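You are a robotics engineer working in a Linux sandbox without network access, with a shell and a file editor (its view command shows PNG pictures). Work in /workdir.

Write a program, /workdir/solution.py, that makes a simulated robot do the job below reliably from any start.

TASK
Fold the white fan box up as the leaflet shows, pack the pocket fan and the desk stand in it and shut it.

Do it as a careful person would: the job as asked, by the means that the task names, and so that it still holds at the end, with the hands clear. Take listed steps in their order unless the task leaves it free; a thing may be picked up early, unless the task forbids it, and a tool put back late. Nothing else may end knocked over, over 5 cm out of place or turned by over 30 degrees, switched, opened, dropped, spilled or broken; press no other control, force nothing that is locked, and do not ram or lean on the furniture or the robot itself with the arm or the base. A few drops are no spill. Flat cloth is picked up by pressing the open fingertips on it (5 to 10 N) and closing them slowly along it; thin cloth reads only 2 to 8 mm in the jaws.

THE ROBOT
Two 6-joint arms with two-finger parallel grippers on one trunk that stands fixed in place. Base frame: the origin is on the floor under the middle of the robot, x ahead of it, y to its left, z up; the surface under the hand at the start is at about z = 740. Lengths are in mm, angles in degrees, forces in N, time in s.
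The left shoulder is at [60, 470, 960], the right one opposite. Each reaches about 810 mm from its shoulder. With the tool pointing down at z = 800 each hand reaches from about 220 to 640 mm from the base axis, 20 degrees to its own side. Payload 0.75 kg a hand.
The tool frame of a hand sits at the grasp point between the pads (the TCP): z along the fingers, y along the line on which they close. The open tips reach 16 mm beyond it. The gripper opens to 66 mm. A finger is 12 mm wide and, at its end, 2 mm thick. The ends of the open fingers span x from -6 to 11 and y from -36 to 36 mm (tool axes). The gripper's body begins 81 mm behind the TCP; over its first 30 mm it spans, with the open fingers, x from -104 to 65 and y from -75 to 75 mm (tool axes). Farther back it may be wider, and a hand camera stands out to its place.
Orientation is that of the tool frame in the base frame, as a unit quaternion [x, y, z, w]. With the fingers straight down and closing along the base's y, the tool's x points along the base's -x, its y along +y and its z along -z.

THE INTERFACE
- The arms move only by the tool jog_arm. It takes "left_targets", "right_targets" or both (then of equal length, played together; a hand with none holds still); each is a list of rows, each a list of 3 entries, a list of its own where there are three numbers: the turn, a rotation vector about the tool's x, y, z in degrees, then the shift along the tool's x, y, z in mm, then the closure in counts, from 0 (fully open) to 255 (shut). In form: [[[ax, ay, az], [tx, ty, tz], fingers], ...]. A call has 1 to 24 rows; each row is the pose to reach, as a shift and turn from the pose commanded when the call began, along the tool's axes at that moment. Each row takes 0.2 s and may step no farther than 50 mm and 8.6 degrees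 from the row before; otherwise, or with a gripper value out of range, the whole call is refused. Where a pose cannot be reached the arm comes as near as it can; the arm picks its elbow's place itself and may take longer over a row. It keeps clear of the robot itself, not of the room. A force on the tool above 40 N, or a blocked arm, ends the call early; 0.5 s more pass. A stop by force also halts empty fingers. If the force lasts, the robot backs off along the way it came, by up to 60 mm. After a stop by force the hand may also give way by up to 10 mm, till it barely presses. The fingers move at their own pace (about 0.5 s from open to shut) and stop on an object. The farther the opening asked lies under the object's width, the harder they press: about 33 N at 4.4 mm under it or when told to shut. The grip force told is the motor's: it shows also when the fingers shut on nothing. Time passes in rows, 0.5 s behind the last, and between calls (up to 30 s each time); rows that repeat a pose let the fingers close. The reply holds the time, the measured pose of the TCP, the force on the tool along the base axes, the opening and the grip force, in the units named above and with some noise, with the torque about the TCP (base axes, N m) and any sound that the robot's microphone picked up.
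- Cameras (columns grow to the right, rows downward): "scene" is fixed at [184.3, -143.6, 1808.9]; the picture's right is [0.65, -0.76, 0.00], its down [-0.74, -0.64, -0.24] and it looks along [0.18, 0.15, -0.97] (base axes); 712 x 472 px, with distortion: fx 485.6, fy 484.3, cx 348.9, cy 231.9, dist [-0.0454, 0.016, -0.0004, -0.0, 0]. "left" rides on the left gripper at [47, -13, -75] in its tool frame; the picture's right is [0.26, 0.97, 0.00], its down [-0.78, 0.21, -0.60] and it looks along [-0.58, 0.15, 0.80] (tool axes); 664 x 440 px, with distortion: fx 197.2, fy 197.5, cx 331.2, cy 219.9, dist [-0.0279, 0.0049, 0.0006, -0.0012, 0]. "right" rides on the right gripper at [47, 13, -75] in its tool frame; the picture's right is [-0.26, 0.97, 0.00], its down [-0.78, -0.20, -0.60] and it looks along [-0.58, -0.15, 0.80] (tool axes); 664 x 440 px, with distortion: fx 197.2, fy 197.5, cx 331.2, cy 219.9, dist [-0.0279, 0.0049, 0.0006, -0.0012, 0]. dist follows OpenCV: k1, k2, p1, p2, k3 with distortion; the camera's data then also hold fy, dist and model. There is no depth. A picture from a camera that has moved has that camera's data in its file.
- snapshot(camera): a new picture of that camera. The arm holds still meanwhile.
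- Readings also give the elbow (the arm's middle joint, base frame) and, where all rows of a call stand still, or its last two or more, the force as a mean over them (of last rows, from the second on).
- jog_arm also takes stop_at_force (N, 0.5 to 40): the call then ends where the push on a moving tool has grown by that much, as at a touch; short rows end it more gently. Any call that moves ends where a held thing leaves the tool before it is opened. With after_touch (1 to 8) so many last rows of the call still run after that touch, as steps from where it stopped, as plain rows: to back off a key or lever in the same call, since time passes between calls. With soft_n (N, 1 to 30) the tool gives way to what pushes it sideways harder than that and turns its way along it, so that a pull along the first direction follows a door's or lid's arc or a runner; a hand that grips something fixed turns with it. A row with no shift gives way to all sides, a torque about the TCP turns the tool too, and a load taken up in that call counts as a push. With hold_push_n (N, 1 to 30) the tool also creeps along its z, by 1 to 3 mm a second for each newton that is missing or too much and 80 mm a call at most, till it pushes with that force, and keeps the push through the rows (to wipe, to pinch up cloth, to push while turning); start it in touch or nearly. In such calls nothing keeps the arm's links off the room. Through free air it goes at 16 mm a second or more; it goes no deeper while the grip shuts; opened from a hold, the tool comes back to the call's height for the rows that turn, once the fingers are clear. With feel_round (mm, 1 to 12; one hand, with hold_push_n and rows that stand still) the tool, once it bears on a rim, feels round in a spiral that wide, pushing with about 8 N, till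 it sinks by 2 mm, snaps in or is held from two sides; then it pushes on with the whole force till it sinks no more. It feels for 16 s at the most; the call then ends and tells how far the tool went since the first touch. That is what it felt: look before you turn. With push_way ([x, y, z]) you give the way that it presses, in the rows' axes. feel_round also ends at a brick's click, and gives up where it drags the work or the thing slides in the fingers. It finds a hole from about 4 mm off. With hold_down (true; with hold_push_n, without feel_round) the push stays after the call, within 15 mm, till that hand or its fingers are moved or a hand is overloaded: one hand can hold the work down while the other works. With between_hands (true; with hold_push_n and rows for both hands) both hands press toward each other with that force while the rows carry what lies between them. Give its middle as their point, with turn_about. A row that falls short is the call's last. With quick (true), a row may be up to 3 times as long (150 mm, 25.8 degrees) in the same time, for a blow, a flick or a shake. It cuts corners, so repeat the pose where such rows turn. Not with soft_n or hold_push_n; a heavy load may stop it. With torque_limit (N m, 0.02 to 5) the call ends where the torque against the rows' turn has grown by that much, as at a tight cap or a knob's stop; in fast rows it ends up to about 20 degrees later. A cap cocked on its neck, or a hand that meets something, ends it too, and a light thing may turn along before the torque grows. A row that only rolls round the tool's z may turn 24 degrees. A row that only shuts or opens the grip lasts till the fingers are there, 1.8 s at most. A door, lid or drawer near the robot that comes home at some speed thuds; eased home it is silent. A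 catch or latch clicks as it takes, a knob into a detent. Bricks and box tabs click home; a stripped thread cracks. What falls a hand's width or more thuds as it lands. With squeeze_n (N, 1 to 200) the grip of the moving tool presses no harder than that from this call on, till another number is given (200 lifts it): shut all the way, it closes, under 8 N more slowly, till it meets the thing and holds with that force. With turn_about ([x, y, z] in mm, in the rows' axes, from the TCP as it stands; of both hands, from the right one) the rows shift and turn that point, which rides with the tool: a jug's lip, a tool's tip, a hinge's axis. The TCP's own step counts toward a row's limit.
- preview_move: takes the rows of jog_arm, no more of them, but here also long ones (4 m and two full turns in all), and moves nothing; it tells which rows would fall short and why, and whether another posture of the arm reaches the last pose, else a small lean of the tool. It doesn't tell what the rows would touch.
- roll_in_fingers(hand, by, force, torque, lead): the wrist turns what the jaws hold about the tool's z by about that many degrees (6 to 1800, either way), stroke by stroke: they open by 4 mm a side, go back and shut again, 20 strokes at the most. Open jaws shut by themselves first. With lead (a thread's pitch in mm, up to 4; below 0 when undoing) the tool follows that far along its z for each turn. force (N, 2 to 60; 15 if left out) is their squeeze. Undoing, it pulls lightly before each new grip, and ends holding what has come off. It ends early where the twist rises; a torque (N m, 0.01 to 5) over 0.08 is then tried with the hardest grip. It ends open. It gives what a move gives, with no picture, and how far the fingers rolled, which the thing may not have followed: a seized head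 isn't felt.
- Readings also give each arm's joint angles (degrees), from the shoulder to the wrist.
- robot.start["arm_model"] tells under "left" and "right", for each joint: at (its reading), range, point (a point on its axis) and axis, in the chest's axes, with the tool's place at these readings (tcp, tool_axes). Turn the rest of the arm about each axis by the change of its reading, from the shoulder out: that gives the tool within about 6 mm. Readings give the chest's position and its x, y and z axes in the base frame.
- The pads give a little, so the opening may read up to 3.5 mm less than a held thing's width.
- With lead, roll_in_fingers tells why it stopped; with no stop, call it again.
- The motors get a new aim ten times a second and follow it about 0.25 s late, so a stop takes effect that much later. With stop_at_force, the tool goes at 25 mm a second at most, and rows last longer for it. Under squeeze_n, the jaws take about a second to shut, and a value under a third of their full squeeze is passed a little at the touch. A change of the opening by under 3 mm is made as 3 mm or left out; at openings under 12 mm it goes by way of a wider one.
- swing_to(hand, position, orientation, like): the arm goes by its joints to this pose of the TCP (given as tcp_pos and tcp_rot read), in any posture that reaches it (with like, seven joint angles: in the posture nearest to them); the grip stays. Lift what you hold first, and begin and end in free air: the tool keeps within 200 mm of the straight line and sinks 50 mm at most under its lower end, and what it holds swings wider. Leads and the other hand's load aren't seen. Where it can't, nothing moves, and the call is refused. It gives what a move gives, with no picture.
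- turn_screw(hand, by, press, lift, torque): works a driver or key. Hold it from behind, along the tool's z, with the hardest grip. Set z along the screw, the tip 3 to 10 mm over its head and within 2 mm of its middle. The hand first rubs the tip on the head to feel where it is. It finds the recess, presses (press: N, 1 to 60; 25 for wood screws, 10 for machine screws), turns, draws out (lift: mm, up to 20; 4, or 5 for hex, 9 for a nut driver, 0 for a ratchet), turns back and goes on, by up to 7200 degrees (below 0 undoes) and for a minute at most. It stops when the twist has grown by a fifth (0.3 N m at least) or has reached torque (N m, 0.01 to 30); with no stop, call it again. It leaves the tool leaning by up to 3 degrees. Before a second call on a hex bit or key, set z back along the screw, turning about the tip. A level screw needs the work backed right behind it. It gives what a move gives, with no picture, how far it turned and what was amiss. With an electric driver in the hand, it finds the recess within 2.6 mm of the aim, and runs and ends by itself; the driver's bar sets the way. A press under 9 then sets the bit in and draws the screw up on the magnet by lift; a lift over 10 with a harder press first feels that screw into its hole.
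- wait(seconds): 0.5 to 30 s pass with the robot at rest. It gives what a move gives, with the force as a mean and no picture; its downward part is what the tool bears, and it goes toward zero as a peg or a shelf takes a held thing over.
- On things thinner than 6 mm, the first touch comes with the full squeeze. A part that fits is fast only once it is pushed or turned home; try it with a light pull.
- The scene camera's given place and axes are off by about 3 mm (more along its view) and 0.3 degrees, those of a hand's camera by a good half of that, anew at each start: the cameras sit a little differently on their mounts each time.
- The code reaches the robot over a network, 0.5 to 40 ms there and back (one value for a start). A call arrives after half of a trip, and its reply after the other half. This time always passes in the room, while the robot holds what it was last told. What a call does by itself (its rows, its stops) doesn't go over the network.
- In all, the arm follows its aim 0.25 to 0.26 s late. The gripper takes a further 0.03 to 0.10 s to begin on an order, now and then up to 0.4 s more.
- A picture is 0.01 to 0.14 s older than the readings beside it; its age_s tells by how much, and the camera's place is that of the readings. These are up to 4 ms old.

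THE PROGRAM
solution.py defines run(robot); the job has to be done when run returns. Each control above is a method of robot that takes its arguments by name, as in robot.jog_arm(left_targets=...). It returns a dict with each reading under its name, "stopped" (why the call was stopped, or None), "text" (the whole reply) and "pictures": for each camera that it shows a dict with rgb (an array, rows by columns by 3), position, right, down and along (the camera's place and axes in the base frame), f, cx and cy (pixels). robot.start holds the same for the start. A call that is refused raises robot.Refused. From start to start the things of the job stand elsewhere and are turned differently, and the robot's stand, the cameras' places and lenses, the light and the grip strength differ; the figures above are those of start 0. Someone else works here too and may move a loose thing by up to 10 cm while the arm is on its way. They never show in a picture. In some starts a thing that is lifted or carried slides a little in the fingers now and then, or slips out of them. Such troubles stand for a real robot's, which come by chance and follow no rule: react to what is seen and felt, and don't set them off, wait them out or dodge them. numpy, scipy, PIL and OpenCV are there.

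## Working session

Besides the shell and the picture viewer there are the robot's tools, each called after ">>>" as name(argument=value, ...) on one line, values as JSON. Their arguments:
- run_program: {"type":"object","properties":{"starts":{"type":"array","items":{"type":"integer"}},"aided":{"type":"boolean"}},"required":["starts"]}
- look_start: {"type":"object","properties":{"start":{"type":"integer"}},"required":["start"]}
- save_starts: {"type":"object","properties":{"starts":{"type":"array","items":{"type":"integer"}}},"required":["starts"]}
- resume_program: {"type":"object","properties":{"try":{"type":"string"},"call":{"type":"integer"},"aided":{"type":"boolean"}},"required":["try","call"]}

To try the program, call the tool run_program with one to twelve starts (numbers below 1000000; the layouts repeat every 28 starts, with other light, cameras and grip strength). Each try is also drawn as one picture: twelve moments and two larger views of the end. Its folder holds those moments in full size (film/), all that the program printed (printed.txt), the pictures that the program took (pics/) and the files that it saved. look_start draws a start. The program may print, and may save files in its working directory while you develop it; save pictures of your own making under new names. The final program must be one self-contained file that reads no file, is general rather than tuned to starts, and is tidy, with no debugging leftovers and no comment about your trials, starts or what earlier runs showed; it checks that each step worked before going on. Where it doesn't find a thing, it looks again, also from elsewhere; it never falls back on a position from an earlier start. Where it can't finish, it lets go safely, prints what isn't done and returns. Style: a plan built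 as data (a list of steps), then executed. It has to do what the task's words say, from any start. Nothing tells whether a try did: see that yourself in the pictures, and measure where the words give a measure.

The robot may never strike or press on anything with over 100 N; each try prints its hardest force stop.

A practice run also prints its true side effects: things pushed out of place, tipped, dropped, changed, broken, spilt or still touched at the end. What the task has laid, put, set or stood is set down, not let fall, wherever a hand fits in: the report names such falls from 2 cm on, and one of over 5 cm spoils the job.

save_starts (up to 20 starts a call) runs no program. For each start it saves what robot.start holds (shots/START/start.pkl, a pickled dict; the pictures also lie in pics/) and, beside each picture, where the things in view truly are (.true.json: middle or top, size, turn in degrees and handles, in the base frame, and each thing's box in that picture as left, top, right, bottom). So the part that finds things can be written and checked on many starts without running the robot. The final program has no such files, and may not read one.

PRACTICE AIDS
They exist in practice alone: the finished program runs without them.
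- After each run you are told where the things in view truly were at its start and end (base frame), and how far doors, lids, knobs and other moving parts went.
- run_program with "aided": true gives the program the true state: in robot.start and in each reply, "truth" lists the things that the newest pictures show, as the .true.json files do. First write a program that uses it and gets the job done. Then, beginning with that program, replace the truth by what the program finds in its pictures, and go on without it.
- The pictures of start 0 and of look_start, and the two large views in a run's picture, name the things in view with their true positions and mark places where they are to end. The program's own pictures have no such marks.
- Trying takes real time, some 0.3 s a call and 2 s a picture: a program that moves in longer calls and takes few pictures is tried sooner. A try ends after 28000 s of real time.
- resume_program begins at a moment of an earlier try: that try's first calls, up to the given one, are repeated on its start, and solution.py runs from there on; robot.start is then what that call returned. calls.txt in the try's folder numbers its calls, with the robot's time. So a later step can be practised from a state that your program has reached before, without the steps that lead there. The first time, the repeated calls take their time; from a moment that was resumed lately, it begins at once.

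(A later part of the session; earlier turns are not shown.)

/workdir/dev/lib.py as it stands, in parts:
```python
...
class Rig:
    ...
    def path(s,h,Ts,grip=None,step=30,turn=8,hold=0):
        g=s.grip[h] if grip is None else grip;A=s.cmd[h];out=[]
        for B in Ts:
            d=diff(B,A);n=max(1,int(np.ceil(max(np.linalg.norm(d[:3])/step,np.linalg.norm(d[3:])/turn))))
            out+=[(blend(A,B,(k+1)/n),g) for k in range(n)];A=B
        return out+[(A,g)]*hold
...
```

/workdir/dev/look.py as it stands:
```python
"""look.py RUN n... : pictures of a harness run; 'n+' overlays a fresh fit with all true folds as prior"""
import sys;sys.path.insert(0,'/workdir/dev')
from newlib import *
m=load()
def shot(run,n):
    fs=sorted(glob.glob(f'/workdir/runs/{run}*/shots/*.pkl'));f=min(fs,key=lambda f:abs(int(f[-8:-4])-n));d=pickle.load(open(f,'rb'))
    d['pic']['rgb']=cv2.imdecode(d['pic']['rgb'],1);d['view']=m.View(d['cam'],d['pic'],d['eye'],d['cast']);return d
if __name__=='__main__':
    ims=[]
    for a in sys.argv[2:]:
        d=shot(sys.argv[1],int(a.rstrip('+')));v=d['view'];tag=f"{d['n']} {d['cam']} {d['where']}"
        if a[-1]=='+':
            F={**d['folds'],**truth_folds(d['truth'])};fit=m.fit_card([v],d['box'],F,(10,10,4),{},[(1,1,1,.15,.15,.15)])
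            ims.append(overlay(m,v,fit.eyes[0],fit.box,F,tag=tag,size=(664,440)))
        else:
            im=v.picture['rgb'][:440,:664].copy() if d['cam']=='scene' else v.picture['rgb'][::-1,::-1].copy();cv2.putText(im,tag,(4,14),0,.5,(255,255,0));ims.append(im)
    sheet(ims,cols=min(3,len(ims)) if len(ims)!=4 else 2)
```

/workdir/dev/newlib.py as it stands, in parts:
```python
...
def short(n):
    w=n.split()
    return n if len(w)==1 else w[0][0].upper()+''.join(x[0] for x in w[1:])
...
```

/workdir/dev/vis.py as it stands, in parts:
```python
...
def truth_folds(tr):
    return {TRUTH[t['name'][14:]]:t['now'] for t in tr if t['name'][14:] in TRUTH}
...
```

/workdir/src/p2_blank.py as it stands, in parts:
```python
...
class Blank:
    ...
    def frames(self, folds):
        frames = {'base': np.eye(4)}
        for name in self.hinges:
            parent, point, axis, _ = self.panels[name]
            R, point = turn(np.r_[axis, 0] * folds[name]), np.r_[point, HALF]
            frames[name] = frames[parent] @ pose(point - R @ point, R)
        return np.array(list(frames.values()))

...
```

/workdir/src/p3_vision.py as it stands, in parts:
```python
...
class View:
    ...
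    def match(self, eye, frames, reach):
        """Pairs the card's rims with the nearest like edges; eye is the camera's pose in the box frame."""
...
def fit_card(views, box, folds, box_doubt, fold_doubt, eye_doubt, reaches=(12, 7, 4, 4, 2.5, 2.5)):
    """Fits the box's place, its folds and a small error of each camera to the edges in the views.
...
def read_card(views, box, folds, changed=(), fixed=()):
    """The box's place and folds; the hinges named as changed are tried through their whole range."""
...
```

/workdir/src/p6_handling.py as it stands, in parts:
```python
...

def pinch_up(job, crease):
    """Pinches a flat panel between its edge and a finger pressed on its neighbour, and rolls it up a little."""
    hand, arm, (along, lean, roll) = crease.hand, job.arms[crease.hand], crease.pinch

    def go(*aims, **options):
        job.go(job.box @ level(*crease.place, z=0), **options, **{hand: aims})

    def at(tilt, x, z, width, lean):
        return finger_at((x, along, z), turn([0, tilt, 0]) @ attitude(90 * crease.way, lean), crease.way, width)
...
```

```bash
cd /workdir && dev/v 085_start5 44 54 | cut -c1-190; dev/v 085_start5 76 100 | cut -c1-150;  dev/v 085_start5 | grep sv | tail -7
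```

```text
## runs/085_start5
44 . slide:25 l:-8.1,145.3,112.5 e1.9,0.3,-1.1 w66 p0,0,0 F1,-0,3 r:11.3,-190.2,112.0 e-1.7,-0.2,-1.6 w66 p0,0,0 F0,0,2 | 393,70,741,-8
45 glance left 390.0,67.3,-7.5 d -1.2,-1.6,0.1 n243 s0.90 err -3.0,-2.7,0.5
46 . slide:27 l:-10.3,145.6,26.9 e-0.3,0.5,-1.7 w20 p0,0,0 F2,0,3 r:11.2,-189.6,26.8 e-1.8,0.5,-1.9 w20 p0,0,0 F0,1,3 | 393,70,741,-8
47 . slide:28 l:-10.7,146.8,3.9 e-0.7,1.7,0.2 w20 p0,0,-10 F-4,3,23 r:11.1,-190.7,2.8 e-1.9,-0.6,-0.9 w20 p0,0,-10 F-2,-1,16 | 393,70,742,-8
48 . slide:35 l:-62.8,102.9,3.6 e-1.5,2.2,-0.1 w20 p-6,-5,-10 F7,-0,6 r:-42.8,-240.4,3.1 e-1.3,-5.7,-0.6 w20 p-6,-5,-10 F7,6,8 | 341,34,742,-7
49 . slide:37 l:-11.1,147.5,3.5 e-1.1,2.4,-0.2 w19 p0,0,-10 F2,-2,6 r:12.1,-195.8,3.0 e-0.9,-5.7,-0.6 w20 p0,0,-10 F2,1,6 | 341,34,742,-7
50 . slide:38 l:-10.0,143.8,111.9 e0.1,-1.4,1.9 w20 p0,0,0 F0,-0,-5 r:14.9,-189.2,112.7 e1.9,0.9,2.7 w20 p0,0,0 F1,1,-4 | 341,34,742,-7
51 . survey:78 l:0.4,109.7,170.3 e0.4,-0.3,0.3 w66 p0,0,0 F7,-4,-2 r:-0.8,-108.3,169.1 e-0.8,1.7,-0.9 w66 p0,0,0 F-4,-5,0 | 341,34,742,-7
54 survey  339.6,31.8,-7.3 d 7.3,2.9,0.7 n594 s0.89 err -1.4,-2.2,-0.3
## runs/085_start5
76 survey  339.7,33.8,-6.8 d 0.0,2.1,0.5 n347 s0.79 err -1.3,-2.2,0.2 Fs*=15/14
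77 . bend_over:129 l:156.9,29.7,101.8 e-0.2,-1.0,0.9 w66 p0,0,0 F-11,7,0 | 341,36,741,-7
78 glance left 339.6,32.5,-6.8 d 0.1,-1.3,0.0 n105 s0.94 err -1.4,-3.5,0.2
79 . bend_over:131 l:157.8,32.4,26.5 e0.6,1.8,0.1 w66 p0,0,0 F1,-0,4 | 341,36,741,-7
80 . bend_over:132 l:159.7,31.2,9.8 e2.5,0.5,1.4 w66 p0,0,0 F-10,7,4 | 341,36,741,-7
81 . bend_over:133 l:114.3,29.9,42.7 e2.0,-0.8,1.3 w66 p-2,-0,1 F13,-7,-4 | 341,36,741,-7 Fs=66
82 . bend_over:134 l:68.0,32.0,33.7 e5.7,1.3,5.0 w66 p-1,-0,-2 F3,-1,4 | 341,36,741,-7 Ffe=-2 Fbe=-2 Fs=135
83 . bend_over:135 l:66.8,32.0,32.3 e4.6,1.3,3.5 w66 p-3,0,-5 F4,0,12 | 341,36,741,-7 Ffe=-5 Fbe=-5 Fs=138
84 . bend_over:135 l:65.3,32.2,30.3 e3.0,1.5,1.6 w66 p-5,0,-7 F5,-2,13 | 341,36,741,-7 Ffe=-14 Fbe=-14 Fs=142
85 . bend_over:137 l:64.3,32.3,28.9 e2.0,1.6,0.2 w66 p-5,0,-8 F1,0,14 | 341,36,741,-7 Ffe=-20 Fbe=-20 Fs=144
86 . bend_over:138 | 341,36,741,-7 Ffe=-29 Fbe=-29 Fs=147
87 . bend_over:138 | 341,36,741,-7 Ffe=-31 Fbe=-31
88 . bend_over:138 | 341,36,741,-7 Ffe=-34 Fbe=-34
89 . bend_over:137 l:62.7,32.5,26.7 e0.4,1.8,-2.1 w66 p-5,0,-8 F2,0,12 | 341,36,741,-7 Ffe=-36 Fbe=-36 Fs=149
90 . bend_over:138 | 341,36,741,-7 Ffe=-43 Fbe=-43 Fs=151
91 . bend_over:137 l:61.9,32.5,25.4 e-0.3,1.9,-3.4 w66 p-4,0,-7 F3,-1,10 | 341,36,741,-7 Ffe=-45 Fbe=-45
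92 . bend_over:138 | 341,36,741,-7 Ffe=-47 Fbe=-47
93 . bend_over:140 l:127.3,29.5,92.1 e3.2,-1.1,3.0 w66 p0,0,0 F5,-4,-4 | 341,36,741,-7 Ffe=-22 Fbe=-22 Fs=90
94 . fold_panel:157 r:-44.1,-11.4,111.8 e1.5,1.7,1.8 w6 p0,0,0 F-0,0,-5 | 340,36,742,-7
95 . survey:78 l:1.5,108.8,170.9 e1.5,-1.2,0.9 w66 p0,0,0 F6,-4,-1 r:-2.2,-108.3,171.3 e-2.2,1.7,1.3 w66 p0,0,0 F3,6,-2 | 340,36,742,-7
98 survey  339.0,34.1,-6.6 d -0.8,1.5,0.2 n440 s0.80 err -1.0,-1.9,0.4 Fs*=120/90 Ffe=-1/-22 Fbe=-2/-22
99 . survey:78 l:0.5,109.4,170.8 e0.5,-0.6,0.8 w66 p0,0,0 F7,-4,-2 r:-1.5,-109.1,169.8 e-1.5,0.9,-0.2 w66 p0,0,0 F-4,-6,-0 | 340,36,742,-7
98 sv n440 s0.80 err -1.0,-1.9,0.4 Fs*=120/90 Ffe=-1/-22 Fbe=-2/-22
102 sv n433 s0.80 err -1.7,-1.9,0.4 Fs*=120/90 Ffe=-1/-22 Fbe=-2/-22
126 sv n436 s0.79 err -1.5,-1.9,0.4 Fs*=120/90 Ffe=-1/-22 Fbe=-3/-22
130 sv n443 s0.80 err -1.9,-2.0,0.4 Fs*=120/90 Ffe=-1/-22 Fbe=-3/-22
153 sv n637 s0.89 err -1.2,-1.6,-0.5 Fs*=79/78
157 sv n632 s0.89 err -1.8,-1.5,-0.5 Fs*=79/78
180 sv n640 s0.89 err -1.1,-2.1,-0.4 Fs*=79/78
```

```bash
cd /workdir && dev/v 085_start16 662 694 | cut -c1-170; dev/v 085_start3 732 782 | cut -c1-200
```

```text
## runs/085_start16
662 . hold:9 l:-11.6,58.7,167.6 e-1.6,0.1,-1.1 w64 p0,0,0 F1,-1,4 | 399,27,741,4
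663 glance left 397.7,32.7,4.8 d -0.7,0.3,0.3 n181 s0.93 err -1.3,5.7,0.8
664 . hold:11 l:-10.5,59.2,81.7 e-0.5,0.6,-2.0 w30 p0,0,0 F1,-0,3 | 399,27,741,4
665 . hold:12 l:-8.8,56.6,57.2 e1.2,-2.0,-1.5 w30 p0,0,-18 F1,-1,19 | 400,27,741,4
666 . raise_back:436 r:-108.9,-203.5,119.0 e-1.0,2.5,5.6 w64 p0,0,0 F7,3,-2 | 400,27,741,4
667 glance right 400.6,31.7,3.9 d 2.8,-1.2,-0.9 n185 s0.93 err 0.6,4.7,-0.1
668 . raise_back:438 r:-116.9,-200.4,58.2 e-2.0,-1.2,-0.1 w28 p0,0,0 F1,1,4 | 400,27,741,4
669 . raise_back:439 r:-119.6,-160.3,16.7 e0.5,-0.5,-1.0 w28 p0,0,0 F-5,-3,5 | 400,27,741,4
670 . raise_back:440 r:-119.0,-160.0,16.9 e1.1,-0.2,-0.8 w2 p0,0,0 F-4,-5,5 | 399,27,741,4 Nw=98
671 . raise_back:441 r:-119.6,-136.1,70.6 e0.4,-46.3,-24.4 w2 p-0,2,1 F-7,-12,1 | 400,30,750,4 tilt8 lid=18 inner=88 back=9 fan@[431  29 763]4 tilt8 stand@[311  19 761]-5
672 . raise_back:441 r:-117.4,-94.6,96.4 e2.7,-4.9,1.4 w2 p-0,2,1 F-12,-24,2 | 401,34,758,3 tilt15 lid=54 fan@[432  34 771]4 tilt15 stand@[312  24 769]-6 tilt15
673 . raise_back:442 | 402,34,758,3 tilt15
674 . raise_back:443 r:-120.0,-124.5,75.9 e0.1,8.6,6.3 w2 p0,0,0 F6,11,-2 | 401,33,754,3 tilt11 lid=36 back=-1 Nw=96 fan@[433  33 767]4 tilt11 stand@[312  23 765]-6 tilt1
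675 . raise_back:444 r:-119.2,-130.1,73.1 e0.9,3.1,3.5 w28 p0,0,0 F5,7,-2 | 401,33,754,3 tilt11 lid=27
676 . raise_back:445 r:-112.3,-126.4,157.2 e-1.8,0.1,-0.0 w28 p0,0,0 F-5,-8,-2 | 401,33,754,3 tilt11
677 . raise_back:447 l:-13.1,59.0,122.6 e0.6,-0.6,2.6 w30 p0,0,0 F-1,0,-5 | 401,41,742,5 lid=22 fan@[433  39 754]6 stand@[313  27 752]-4
678 . survey:78 l:1.7,110.8,172.7 e1.7,0.8,2.7 w66 p0,0,0 F1,0,-5 r:0.8,-268.7,171.6 e0.8,1.3,1.6 w66 p0,0,0 F-3,-0,3 | 401,41,742,5
681 survey  400.2,46.4,5.3 d 0.6,14.7,1.5 n766 s0.90 err -0.8,5.4,0.3 back*=6/-0 lid=14/22 Ffe=86/90 Fbe=80/84 Nfe=84/90 Nbe=70/73
682 . survey:78 l:0.3,110.4,171.8 e0.3,0.4,1.8 w66 p0,0,0 F8,-5,-1 r:0.8,-266.1,172.3 e0.8,3.9,2.3 w66 p0,0,0 F-9,-3,-0 | 401,41,742,5
685 survey  399.6,45.9,5.3 d -0.6,-0.5,-0.0 n780 s0.89 err -1.4,4.9,0.3 back*=1/-0 Ffe=86/90 Fbe=81/84 Nfe=84/90
686 . hold:9 l:-11.0,59.4,166.5 e-1.0,0.8,-2.2 w66 p0,0,0 F1,-1,3 | 401,41,742,5
687 glance left 399.7,45.9,5.7 d 0.0,0.0,0.4 n183 s0.91 err -1.3,4.9,0.7
688 . hold:11 l:-10.8,58.4,81.6 e-0.8,-0.2,-2.1 w30 p0,0,0 F2,-1,3 | 401,41,742,5
689 . hold:12 l:-9.9,55.4,57.2 e0.1,-3.2,-1.6 w30 p0,0,-18 F-1,1,19 | 401,41,742,5
690 . raise_back:436 r:-108.9,-201.0,115.2 e2.7,5.4,2.3 w66 p0,0,0 F3,1,2 | 401,41,742,5
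691 glance right 402.4,45.1,4.8 d 2.7,-1.1,-0.9 n258 s0.90 err 1.4,4.1,-0.2
692 . raise_back:438 r:-116.8,-197.4,56.1 e-0.1,2.0,-1.7 w28 p0,0,0 F2,0,3 | 401,41,742,5 flap=54 lid=20
693 . raise_back:439 r:-118.1,-158.2,17.4 e2.5,1.7,0.0 w28 p0,0,0 F-4,-3,5 | 401,41,742,5 lid=13
694 . raise_back:440 r:-117.0,-157.7,17.5 e3.5,2.2,0.1 w2 p0,0,0 F-5,-4,6 | 402,42,742,6
694 !! trouble raise_back:441 the right arm cannot reach [289. -47. 837.]
## runs/085_start3
732 . hold:9 l:-9.5,60.4,168.7 e0.4,1.8,-0.0 w64 p0,0,0 F1,0,3 | 389,28,741,6
733 glance left 396.5,28.0,6.6 d 1.3,2.7,0.3 n167 s0.83 err 7.5,-0.0,0.6
734 . hold:11 l:-9.7,59.8,85.2 e0.3,1.3,1.4 w30 p0,0,0 F-0,-0,3 | 389,28,741,6
735 . hold:12 l:-9.5,59.1,59.2 e0.5,0.5,0.4 w30 p0,0,-18 F-2,2,21 | 389,28,741,6
736 . raise_back:436 r:-112.6,-207.6,112.7 e0.8,-0.7,0.6 w64 p0,0,0 F7,4,-3 | 389,28,741,6
737 glance right 396.3,27.8,5.8 d -0.3,-0.2,-0.8 n167 s0.81 err 7.3,-0.2,-0.2
738 . raise_back:438 r:-119.8,-201.9,55.4 e-2.1,-2.2,-1.7 w28 p0,0,0 F1,1,3 | 389,28,741,6
739 . raise_back:439 r:-121.9,-161.7,15.4 e-1.1,-1.8,-1.5 w28 p0,0,0 F-5,-2,4 | 389,28,741,6
740 . raise_back:440 r:-120.2,-160.7,15.7 e0.6,-0.8,-1.2 w2 p0,0,0 F-2,-3,3 | 389,28,741,6 Nw=94
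741 . raise_back:441 r:-120.7,-136.6,68.1 e0.1,-46.1,-26.7 w2 p-0,2,1 F-5,-9,-1 | 389,28,744,6 tilt2 back=28 lid=5 Ns=90
742 . raise_back:441 r:-120.8,-92.9,95.4 e0.0,-2.3,0.6 w2 p-0,2,1 F-8,-15,-0 | 389,28,744,6 tilt2 back=61 lid=2 Nbe=88
743 . raise_back:442 | 390,28,744,6 tilt2
744 . raise_back:443 r:-121.1,-132.5,69.7 e-0.3,0.7,0.1 w2 p0,0,0 F6,7,-4 | 390,28,742,6 tilt1 back=35
745 . raise_back:444 r:-121.8,-132.9,69.7 e-1.0,0.3,0.1 w28 p0,0,0 F6,7,-3 | 389,28,742,6 back=28 lid=0
746 . raise_back:445 r:-116.5,-126.2,157.3 e-1.5,0.3,0.0 w28 p0,0,0 F-3,-4,-3 | 389,28,742,6
747 . raise_back:447 l:-10.0,58.4,123.1 e0.6,-0.2,3.1 w30 p0,0,0 F1,0,-5 | 389,28,741,6
748 . survey:78 l:0.8,109.9,173.5 e0.8,-0.1,3.5 w66 p0,0,0 F1,-1,-4 r:-0.4,-271.7,169.9 e-0.4,-1.6,-0.1 w66 p0,0,0 F-7,-2,-0 | 389,28,741,6
751 survey  396.0,24.4,6.0 d -0.6,-3.3,0.2 n628 s0.73 err 7.0,-3.6,0.0 rim=90/94 inner=90/85 back*=26/28 Ffe=84/90 Nfe=83/90 Nbe=82/86
751 == 20 shut the lid
752 . hold:9 l:-10.8,60.0,169.3 e-0.8,1.4,0.5 w66 p0,0,0 F1,1,3 | 389,28,741,6
753 glance left 397.4,27.7,6.1 d 1.7,3.1,0.1 n110 s0.56 err 8.4,-0.3,0.1
754 . hold:11 l:-12.0,59.5,82.5 e-2.0,0.9,-1.3 w30 p0,0,0 F-1,2,3 | 389,28,741,6
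755 . hold:12 l:-10.4,57.3,59.1 e-0.4,-1.3,0.4 w30 p0,0,-18 F-2,1,22 | 389,28,741,6
756 . shut_lid:476 r:-10.2,-212.4,51.2 e-0.2,1.2,-1.4 w40 p0,0,0 F-6,-2,3 | 389,28,741,6
757 . shut_lid:477 r:-8.6,-68.1,108.9 e1.4,-3.0,-0.5 w40 p-0,2,0 F-6,-5,3 | 389,35,745,6 tilt3 back=82 rim=95 lid=6 Fbe=89 fan@[414  32 757]6 tilt3 stand@[309  21 755]167 tilt3
758 . shut_lid:478 r:-2.4,-32.5,89.3 e7.6,-8.8,-2.4 w40 p-0,3,-3 F-6,-10,6 | 389,35,744,6 tilt2 back=90 lid=37 Nbe=90
759 . shut_lid:479 l:-10.0,59.4,149.6 e0.0,-0.7,2.0 w40 p0,0,0 F-4,5,1 | 376,110,741,6 back=61 lid=18 Nbe=88 fan@[403  92 754]6 stand@[296  83 751]168
760 . shut_lid:483 l:-9.8,56.9,131.9 e0.2,-0.0,2.0 w40 p0,0,0 F1,1,3 r:-11.4,-23.1,87.0 e-1.4,0.6,-4.7 w40 p-0,1,-4 F-4,-4,3 | 376,110,741,6
761 . shut_lid:483 l:-11.7,54.5,117.6 e-1.7,0.2,-0.9 w40 p-0,-2,-1 F-3,4,3 r:-10.6,-22.5,87.9 e-0.6,1.2,-3.9 w40 p0,3,-2 F-3,-3,1 | 376,111,742,6
762 . shut_lid:483 l:-10.8,46.8,115.6 e-0.8,-3.8,3.4 w40 p0,-5,-0 F-4,5,2 r:-10.5,-21.5,89.5 e-0.5,2.2,-2.3 w40 p1,4,-1 F-5,-4,2 | 376,112,741,6
763 . shut_lid:483 l:-10.7,42.0,112.3 e-0.7,-4.7,4.4 w40 p1,-6,-1 F-3,4,3 r:-10.6,-20.5,90.3 e-0.6,3.2,-1.5 w40 p1,6,-0 F-3,-2,1 | 375,114,741,6 fan@[402  96 754]6 stand@[295  87 751]168
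764 . shut_lid:483 l:-11.5,40.2,106.3 e-1.5,-4.0,3.1 w40 p1,-6,-3 F-3,4,2 r:-9.0,-18.8,92.2 e1.0,4.3,1.2 w40 p1,5,0 F-1,-1,1 | 375,116,742,6
765 . shut_lid:483 l:-11.5,40.0,100.7 e-1.5,-2.0,1.2 w40 p1,-5,-4 F-4,5,3 r:-9.5,-19.1,91.8 e0.5,3.4,1.4 w40 p1,4,-0 F-6,-5,2 | 375,116,741,6
766 . shut_lid:483 l:-11.5,41.6,95.7 e-1.5,-1.2,0.3 w40 p2,-5,-4 F1,-0,4 r:-9.4,-19.0,91.5 e0.6,2.4,2.4 w40 p0,3,-1 F-3,-3,4 | 375,116,741,6
767 . shut_lid:483 l:-10.5,44.9,87.6 e-0.5,-0.8,-0.4 w40 p2,-5,-4 F0,-1,3 r:-10.5,-18.3,85.8 e-0.5,1.0,-0.5 w40 p0,3,-1 F-4,-4,3 | 375,116,741,6
768 . shut_lid:483 l:-9.7,48.1,79.7 e0.2,-0.4,-0.7 w40 p2,-4,-4 F1,-0,3 r:-10.0,-17.8,82.4 e-0.0,-0.5,-0.9 w40 p0,2,-1 F-6,-5,2 | 375,116,742,6
769 . shut_lid:483 l:-10.1,49.7,73.1 e-0.1,-1.5,0.4 w40 p2,-4,-4 F1,-1,3 r:-10.1,-15.6,79.6 e-0.1,-0.1,-0.7 w40 p0,3,-1 F-6,-5,3 | 375,118,742,6 fan@[402 100 754]6 stand@[295  91 751]169
770 . shut_lid:483 l:-10.3,52.2,64.0 e-0.4,-1.2,-0.9 w40 p2,-4,-4 F0,-1,2 r:-9.8,-14.1,77.4 e0.3,-0.2,0.2 w40 p1,3,-1 F-6,-5,3 | 375,119,742,6
771 . shut_lid:483 l:-9.1,53.4,56.7 e0.9,-1.6,-0.1 w40 p2,-3,-4 F1,0,4 r:-10.2,-13.1,73.7 e-0.2,-0.6,-0.1 w40 p0,3,-1 F-6,-5,3 | 375,119,741,6
772 . shut_lid:485 l:-10.1,109.3,102.4 e-0.1,-0.7,2.5 w40 p0,0,0 F5,-4,-6 r:-12.0,-15.5,64.7 e-2.0,-3.0,-9.2 w40 p0,0,-5 F-2,-2,2 | 375,120,741,6 back=56 Fbe=88
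773 . shut_lid:486 r:-12.6,-15.3,43.7 e-2.6,-6.3,-13.8 w40 p0,0,-8 F-7,-6,3 | 375,120,741,6 back=51 lid=16
774 . shut_lid:487 r:-15.8,-20.1,29.1 e-5.8,-11.2,-28.4 w40 p0,0,-18 F-1,-2,4 | 374,124,741,6 back=45 lid=17 flap=71 fan@[401 105 754]5 stand@[294  97 751]168
775 . shut_lid:488 r:-10.2,-8.2,151.0 e-0.2,0.7,1.0 w40 p0,0,0 F-1,-0,-5 | 372,143,741,6 back=60 flap=53 fan@[399 123 754]6 stand@[293 114 751]169
776 . shut_lid:490 | 372,143,741,6
777 . survey:78 l:0.8,110.0,171.3 e0.8,0.1,1.2 w66 p0,0,0 F-4,3,1 r:0.1,-269.2,171.7 e0.1,0.8,1.7 w66 p0,0,0 F8,1,-2 | 372,143,741,6 back=41 lid=14
781 . survey:78 l:0.9,109.6,171.4 e0.8,-0.3,1.4 w66 p0,0,0 F-3,3,2 r:-1.5,-269.6,171.7 e-1.5,0.4,1.7 w66 p0,0,0 F8,2,-2 | 372,143,741,6
```

```bash
cd /workdir && grep -E 'Nbe=|==' runs/085_start16/out.txt | sed -E 's/survey  [-0-9.,]+ d [-0-9.,]+ /sv /' | awk '$1>232 && $1<680' | cut -c1-190 | awk '!/ sv /||NR%4==0' | head -40; dev/v 085_start3 413 431 | cut -c1-190
```

```text
233 == 7 fold the near back ear in
242 . fold_ear:183 r:-70.0,-75.7,14.5 e18.4,-60.3,-0.6 w33 p-1,1,0 F-4,-8,2 | 399,31,741,-7 Ns=88 Nbe=77
243 . fold_ear:183 r:-88.0,-14.9,16.4 e0.4,0.5,1.2 w33 p-1,1,0 F-5,-10,2 | 399,31,741,-7 Ns=80 Nbe=146
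245 . fold_ear:186 r:-72.0,-86.2,88.9 e-0.2,0.9,0.7 w33 p0,0,0 F0,1,-6 | 399,31,741,-7 Nbe=83
251 == 8 square the far side
255 . hold:12 r:-43.2,-13.6,5.4 e1.8,-0.9,0.1 w7 p0,0,-22 F-4,-10,31 | 398,31,741,-7 Nbe=81
266 == 9 square the near side
281 == 10 lift the inner wall
317 == 11 fold the front wall up
340 == 12 crease the inner wall
388 == 13 roll the inner wall over till its tabs click
427 == 14 fold the far wing in
498 == 15 fold the near wing in
566 == 16 crease the flap
615 == 17 pack the fan
641 == 18 pack the stand
656 . set_down:376 r:-87.8,-9.0,3.7 e-1.7,-1.9,-5.1 w58 p0,0,0 F-5,-8,2 | 400,28,741,4 Nbe=72
661 == 19 lift the back wall
## runs/085_start3
413 glance left 398.3,31.4,-6.3 d 0.0,0.0,0.0 n36 s0.92 err 4.3,-1.6,-0.3
414 . lay_inner_over:265 l:34.1,163.0,87.9 e0.6,-0.0,1.0 w66 p0,0,0 F1,-2,3 | 394,33,741,-6
415 . lay_inner_over:266 l:34.4,122.8,87.6 e0.9,-0.6,1.1 w66 p-0,-1,-0 F-7,6,1 | 394,33,741,-6
416 . lay_inner_over:266 l:34.4,105.0,87.7 e0.9,1.4,0.3 w66 p-0,-2,-1 F-7,7,1 | 394,34,741,-6 rim=46 front=58
417 . lay_inner_over:266 l:34.4,83.1,81.7 e1.0,1.1,-1.2 w66 p-1,-2,-3 F-7,8,2 | 394,34,741,-6 inner=22 rim=52 front=69 Nfe=87
418 . lay_inner_over:266 l:33.9,65.2,69.8 e0.4,0.3,-2.5 w66 p-1,-2,-4 F-7,7,2 | 394,34,741,-6 inner=24 rim=60 front=80 Nfe=88
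419 . lay_inner_over:266 l:33.8,61.4,61.5 e0.3,0.7,-2.0 w66 p-1,-1,-4 F-5,6,4 | 394,34,741,-6 inner=27 rim=67 Ffe=89 front=82
420 . lay_inner_over:266 l:33.9,58.8,54.9 e0.4,0.7,-1.6 w66 p-1,-0,-5 F-4,5,6 | 394,34,741,-6 inner=30 rim=70 front=84
421 . lay_inner_over:266 l:33.9,59.5,49.4 e0.5,0.1,0.4 w66 p-1,0,-4 F1,-2,6 | 394,34,741,-6 inner=35 rim=73
422 . lay_inner_over:266 l:34.1,60.1,43.7 e0.6,-2.0,1.6 w66 p-1,2,-4 F4,-4,8 | 394,34,741,-6 inner=37 rim=79 Ns=88
423 . roll_front:290 l:33.8,53.9,33.0 e0.3,0.5,-0.7 w45 p0,3,-5 F-7,5,8 r:-28.9,-7.3,5.4 e1.0,0.8,-0.5 w6 p-0,-2,-22 F-3,-4,32 | 394,34,741,-6 inner=43 rim=89 front=87
424 . roll_front:290 l:33.5,57.3,25.2 e0.1,0.6,-2.5 w39 p-0,4,-5 F3,-5,8 r:-29.0,-7.2,5.5 e1.0,0.9,-0.4 w6 p-0,-3,-22 F-1,-4,33 | 394,34,741,-6 inner=50 rim=97 Ns=90
425 . roll_front:290 l:33.0,62.1,19.8 e-0.5,2.9,-4.2 w35 p-0,9,-7 F3,-8,10 r:-28.9,-7.2,5.4 e1.1,1.0,-0.5 w6 p-1,-7,-22 F0,2,32 | 394,34,741,-6 inner=62 front=89
426 . roll_front:290 l:32.6,60.4,18.6 e-0.8,-0.9,-2.5 w31 p0,12,-6 F8,-14,11 r:-28.8,-7.0,5.2 e1.2,1.2,-0.6 w6 p-1,-10,-22 F-0,4,32 | 394,34,741,-6
427 . roll_front:290 l:32.7,58.8,18.9 e-0.8,-4.7,0.3 w27 p0,16,-5 F7,-17,11 r:-28.9,-6.9,5.2 e1.0,1.2,-0.6 w6 p-1,-13,-21 F2,8,30 | 394,35,741,-6
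428 . roll_front:290 l:30.8,59.5,19.4 e-2.7,-6.1,2.3 w24 p1,20,-4 F7,-20,0 r:-29.8,-6.2,5.6 e0.2,1.9,-0.3 w6 p-2,-16,-21 F1,10,30 | 393,37,741,-5
429 . roll_front:295 l:29.5,60.7,19.4 e-4.0,-4.9,2.3 w21 p1,20,-4 F1,-14,0 | 392,38,741,-4 inner=68 rim=93
430 . roll_front:297 l:29.8,61.7,19.3 e0.3,1.0,-0.1 w21 p0,0,0 F7,-6,-4 r:-30.1,-5.4,5.3 e-0.2,2.7,-0.6 w6 p0,0,-10 F-2,-4,18 | 393,38,741,-4
430 !! trouble roll_front:299 the inner wall is not pinched against the front wall
431 . let_go:51 l:29.0,59.9,20.2 e-0.5,-0.8,0.8 w36 p0,0,0 F5,-7,-2 r:-28.2,-5.0,6.0 e1.7,3.1,0.1 w21 p0,0,0 F-2,-4,5 | 392,40,741,-4 inner=60 rim=88
```

```bash
cd /workdir && for r in 085_start3 085_start16; do echo $r; grep -E 'pinch_up:(9[0-9])|== .*(side up|lift the inner|wing|flap)' runs/$r/out.txt | grep -vE 'pinch_up:(98|99)' | sed -E 's/\| [-0-9,]+//; s/pinch_up//; s/ p[-0-9,]+//' | awk '/==/{print;next}{printf "%s%s", ($3==":90"?"\n  "$1:""), " "$3" "substr($4,3)" "$6" "$7" "$8" "$9} END{print ""}' | sed -E 's/(-?[0-9]+)\.[0-9],/\1,/g' | cut -c1-260; done
```

```text
085_start3
43 == 2 fold the far side up

  66 :90 152,29,3.7 w66 F-2,1,10   :91 152,29,3.7 w55 F-3,3,8   :95 152,29,3.6 w55 F3,-2,22   :96 152,29,3.6 w54 F4,-4,20   :97 148,33,18.2 w49 F13,-8,10 Fs=32 96 == 3 fold the near side up

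  117 :90 -152,44,0.7 w66 F-5,6,10   :91 -150,44,0.7 w56 F-6,7,9   :95 -150,45,0.8 w56 F-4,4,24   :96 -150,45,0.7 w56 F-4,5,26   :97 -148,43,15.1 w50 F-6,5,22 Ns=32 266 == 10 lift the inner wall

  277 :90 -31,148,1.3 w66 F-5,3,14   :91 -31,147,1.4 w56 F-4,6,16   :95 -31,147,1.4 w56 F-7,6,27   :96 -31,147,1.5 w56 F-8,7,30   :97 -31,144,15.9 w54 F-7,8,25 inner=18 rim=16
  334 :90 -29,148,1.0 w66 F-6,5,11   :91 -29,148,1.0 w56 F-5,6,12   :95 -29,148,1.1 w56 F-1,3,26   :96 -28,148,1.0 w56 F-1,2,28   :97 -29,144,16.2 w54 F-4,7,22 inner=22 rim=18479 == 14 fold the far wing in

  491 :90 138,-187,1.6 w65 F-10,-9,15   :91 141,-188,1.5 w48 F-2,-5,12   :95 141,-188,1.4 w48 F-7,-4,25   :96 142,-188,1.3 w48 F-5,-3,26   :97 136,-190,16.0 w41 F8,6,9 Fw=36 519 == 15 fold the near wing in

  553 :90 -140,-186,2.2 w65 F-3,-4,17   :91 -140,-186,2.5 w50 F-7,-6,16   :95 -142,-186,2.6 w47 F7,6,6   :96 -145,-186,2.6 w40 F1,2,11   :97 -139,-186,15.8 w39 F-8,-2,23 Nw=37 578 == 16 crease the flap

  590 :90 4,-252,2.1 w66 F-0,0,8   :91 5,-254,1.9 w48 F-4,-3,14   :95 4,-255,1.9 w47 F5,3,9   :96 4,-260,2.3 w39 F1,0,12   :97 5,-253,12.7 w34 F-1,-5,21  
  620 :90 4,-252,1.9 w66 F-2,-2,10   :91 4,-255,1.8 w48 F-8,-6,11   :95 4,-256,2.0 w47 F8,3,7   :96 4,-259,2.1 w40 F6,1,9   :97 4,-252,12.8 w35 F-1,-4,20  
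  651 :90 1,-253,1.7 w66 F-5,-2,15   :91 2,-255,1.9 w49 F-7,-6,15   :95 1,-256,1.9 w48 F6,4,13   :96 1,-257,2.1 w44 F2,1,14   :97 2,-252,14.8 w42 F-8,-8,25 flap=37 
085_start16
55 == 2 fold the far side up

  78 :90 155,29,2.3 w66 F-1,0,7   :91 153,28,2.3 w55 F-8,6,9   :95 153,28,2.0 w54 F1,-0,20   :96 153,28,2.0 w50 F1,-1,22   :97 145,30,17.0 w49 F11,-9,13 Fs=32 111 == 3 fold the near side up

  134 :90 -152,46,1.4 w66 F1,-1,17   :91 -151,46,1.3 w56 F-2,1,15   :95 -152,46,1.2 w56 F-4,7,29   :96 -151,46,1.5 w56 F-6,6,31   :97 -148,46,15.6 w50 F-10,7,26 Ns=33 281 == 10 lift the inner wall

  292 :90 -30,148,0.7 w66 F-4,3,14   :91 -30,147,0.5 w55 F1,2,16   :95 -30,147,0.5 w55 F-5,5,24   :96 -30,147,0.4 w55 F-7,5,25   :97 -28,141,16.1 w54 F-6,8,24 inner=23 rim=12427 == 14 fold the far wing in

  439 :90 143,-182,4.9 w66 F-7,-6,9   :91 142,-181,5.3 w48 F3,1,7   :95 142,-181,5.4 w48 F-2,2,21   :96 142,-181,5.3 w48 F-1,0,21   :97 134,-186,15.7 w36 F9,9,8 Fw=5 
  470 :90 140,-185,4.9 w64 F-5,-5,17   :91 142,-185,4.8 w51 F-1,-2,18   :95 142,-185,4.9 w50 F-8,-7,28   :96 142,-185,4.9 w50 F-9,-7,29   :97 137,-189,17.9 w41 F10,7,9 Fw=41 498 == 15 fold the near wing in

  542 :90 -137,-185,3.1 w66 F-4,-6,14   :91 -139,-184,3.0 w52 F-9,-9,18   :95 -139,-184,3.1 w52 F-2,-1,22   :96 -139,-184,3.1 w52 F-1,0,21   :97 -138,-181,17.5 w42 F-7,1,23 Nw=37 566 == 16 crease the flap

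  588 :90 6,-252,4.3 w66 F-9,-5,17   :91 8,-254,3.7 w50 F-8,-8,16   :95 7,-256,4.1 w48 F10,5,8   :96 7,-259,4.2 w42 F7,1,10   :97 8,-253,17.0 w41 F-1,-9,22 flap=36 
```

```bash
cd /workdir
cat > dev/ev.py <<'E'
"""offline re-run of the surveys' fold scans"""
import sys,re;sys.path.insert(0,'/workdir/dev')
from look import *
LONG={short(n):n for n in m.BLANK.hinges}
def surveys(pats):
    for pat in pats:
      for d in sorted(glob.glob(f'/workdir/runs/{pat}*')):
        have={int(f[-8:-4]) for f in glob.glob(d+'/shots/*.pkl')}
        for l in open(d+'/out.txt'):
            if ' survey ' in l and '*=' in l and ' . ' not in l:
                n=int(l.split()[0]);ns=[k for k in(n-2,n-1,n) if k in have];ch=[LONG[x] for x in re.findall(r'(\w+)\*=',l)]
                yield d.split('/')[-1],ns,ch
def get(run,ns):
    ds=[shot(run,n) for n in ns]
    while ds[0]['cam']!='scene':ds=ds[1:]
    return ds
if __name__=='__main__':
    errs={};t0=time.time()
    for run,ns,ch in surveys(sys.argv[1:]):
        ds=get(run,ns);d=ds[0];tf=truth_folds(ds[-1]['truth']);fixed={'rim'}|({'front','inner'} if d['folds']['rim']>=89 else set());ch=[c for c in ch if c not in fixed]
        if not ch:continue
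        F=dict(d['folds'])
        for n in F:
            if n not in ch and abs(F[n]-tf.get(n,F[n]))>25 and n not in fixed and 'ear' not in n:F[n]=tf[n]
        if hasattr(m,'scanned'):ch=m.scanned(ch,F)
        fit=m.read_card([x['view'] for x in ds],d['box'],F,ch,fixed)
        for c in ch:
            e=fit.folds[c]-tf.get(c,np.nan)+((fit.folds['rim']-tf.get('rim',0)) if c=='inner' else 0);errs.setdefault(short(c),[]).append(e)
            if abs(e)>6:print(run,ns[-1],c,f'prior {F[c]:.0f} got {fit.folds[c]:.0f} true {tf[c]:.0f} n{fit.found} s{fit.share:.2f}')
    for k,e in errs.items():e=np.array(e);e=e[np.abs(e)<=6];print(f'{k}:{len(e)} {e.mean():.1f}+-{e.std():.1f}',end='  ')
    print(f'\n{time.time()-t0:.0f}s')
E
ulimit -v 2500000; export OMP_NUM_THREADS=1; timeout 550 python3 dev/ev.py 08[1-5]; timeout 100 python3 dev/look.py 085_start5 96+ 97+ 98+
```

```text
082_start21 518 inner prior 92 got 1 true 87 n666 s0.83
082_start21 522 inner prior 8 got 108 true 87 n562 s0.81
082_start21 568 inner prior 121 got 111 true 86 n556 s0.82
083_start21 634 near wing prior 97 got 120 true 100 n665 s0.83
083_start21 638 near wing prior 120 got 120 true 100 n660 s0.84
083_start21 659 near wing prior 97 got 120 true 100 n655 s0.84
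085_start16 388 inner prior 55 got 96 true 56 n627 s0.83
085_start16 681 back prior 25 got 6 true -0 n766 s0.90
085_start3 784 lid prior 93 got 58 true 14 n125 s0.20
085_start3 797 lid prior 93 got 58 true 14 n132 s0.21
085_start3 823 lid prior 93 got 58 true 14 n125 s0.20
085_start5 98 far side prior 88 got 120 true 90 n440 s0.80
085_start5 102 far side prior 120 got 120 true 90 n433 s0.80
085_start5 126 far side prior 88 got 120 true 90 n436 s0.79
085_start5 130 far side prior 120 got 120 true 90 n443 s0.80
Fs:17 0.4+-0.7  Ns:14 -0.1+-0.5  Ffe:3 -0.7+-0.3  Nfe:3 -0.9+-0.3  Fbe:3 -0.8+-0.1  Nbe:4 -0.6+-0.1  inner:17 -0.9+-1.3  front:14 0.3+-1.9  Fw:8 0.0+-0.4  Nw:9 -0.0+-0.5  flap:12 -0.4+-2.1  back:10 2.1+-3.4  lid:2 -1.0+-2.3  
110s
```

View /tmp/m.png

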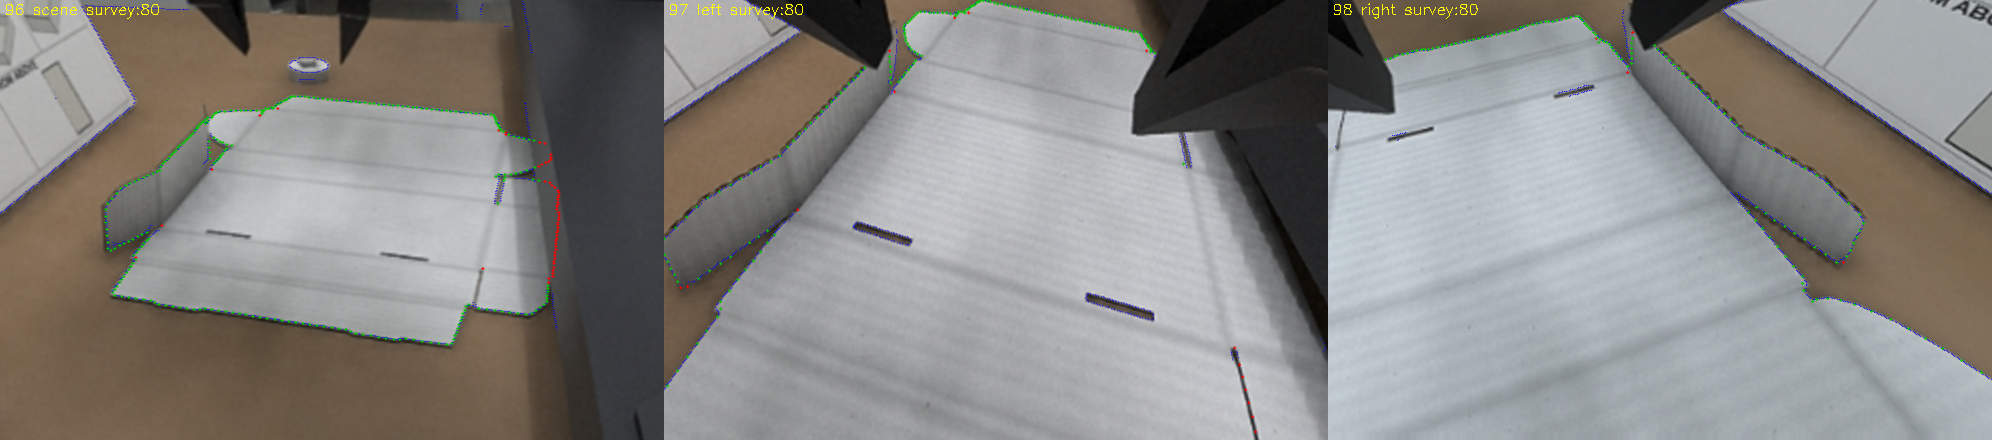

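```bash
cd /workdir && cat > /tmp/c.py <<'E'
import sys;sys.path.insert(0,'/workdir/dev')
from ev import *
for run,n,name in(('083_start21',634,'near wing'),('085_start16',388,'inner'),('085_start5',98,'far side')):
    ds=get(run,[n-2,n-1,n]);d=ds[0];V=[x['view'] for x in ds];F=dict(d['folds']);tf=truth_folds(ds[-1]['truth'])
    ed=[(1.5,1.5,2,.15,.15,.15) if v.camera=='scene' else(.7,.7,.7,.15,.15,.15) for v in V]
    fit=m.fit_card(V,d['box'],F,(10,10,4),{k:3 for k in F if F[k] and k!='rim'},ed);print(run,name,F[name],round(fit.folds[name]),tf[name],round(fit.folds['front']),tf['front'],F['rim'],tf['rim'])
    k=m.BLANK.names.index(name)
    for a in(tf[name]-3,tf[name],tf[name]+3,96,120):
        fr=m.BLANK.frames({**fit.folds,name:a});o=[]
        for v,e in zip(V,fit.eyes):
            p,_,miss,found=v.match(m.inv(fit.box)@e,fr,2.5)[2:];s=found*np.exp(-(miss/1.6)**2/2);o.append(f'{v.camera} own {s[p==k].sum():.0f}/{(p==k).sum()} rest {s[p!=k].sum():.0f}/{(p!=k).sum()}')
        print('  ',round(a),*o,sep=' | ')
E
ulimit -v 2500000; export OMP_NUM_THREADS=1; timeout 250 python3 /tmp/c.py;timeout 100 python3 dev/look.py 085_start16 386+ 387+ 388+
```

```text
083_start21 near wing 97 100 100.5 87 89.5 89.9999940040672 92.8
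   | 98 | scene own 15/38 rest 215/270 | left own 0/7 rest 150/216 | right own 15/24 rest 231/265
   | 100 | scene own 15/38 rest 215/270 | left own 0/10 rest 150/216 | right own 23/23 rest 231/266
   | 104 | scene own 15/36 rest 214/269 | left own 0/0 rest 149/215 | right own 13/23 rest 231/267
   | 96 | scene own 15/38 rest 215/270 | left own 0/6 rest 150/216 | right own 10/24 rest 231/265
   | 120 | scene own 16/34 rest 232/289 | left own 0/0 rest 150/214 | right own 0/0 rest 231/265
085_start16 inner 55 60 56.4 53 51.4 -4.470319509694028e-06 6.0
   | 53 | scene own 0/0 rest 262/299 | left own 35/96 rest 129/144 | right own 7/54 rest 134/148
   | 56 | scene own 0/0 rest 310/349 | left own 58/103 rest 129/144 | right own 26/54 rest 134/148
   | 59 | scene own 0/0 rest 283/301 | left own 97/106 rest 127/142 | right own 47/54 rest 134/148
   | 96 | scene own 55/109 rest 215/228 | left own 41/72 rest 127/187 | right own 0/0 rest 138/189
   | 120 | scene own 46/61 rest 246/281 | left own 26/63 rest 133/218 | right own 9/88 rest 133/174
085_start5 far side 88 90 89.5 0 0.0 -2.212535918772526e-07 -0.0
   | 86 | scene own 18/26 rest 195/272 | left own 10/21 rest 100/130 | right own 10/19 rest 89/126
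   | 90 | scene own 25/27 rest 195/272 | left own 18/20 rest 99/132 | right own 20/20 rest 88/129
   | 92 | scene own 20/27 rest 194/272 | left own 11/20 rest 100/135 | right own 12/20 rest 86/128
   | 96 | scene own 8/27 rest 199/279 | left own 1/24 rest 100/136 | right own 0/22 rest 86/128
   | 120 | scene own 0/0 rest 214/271 | left own 0/0 rest 122/153 | right own 0/0 rest 100/129
```

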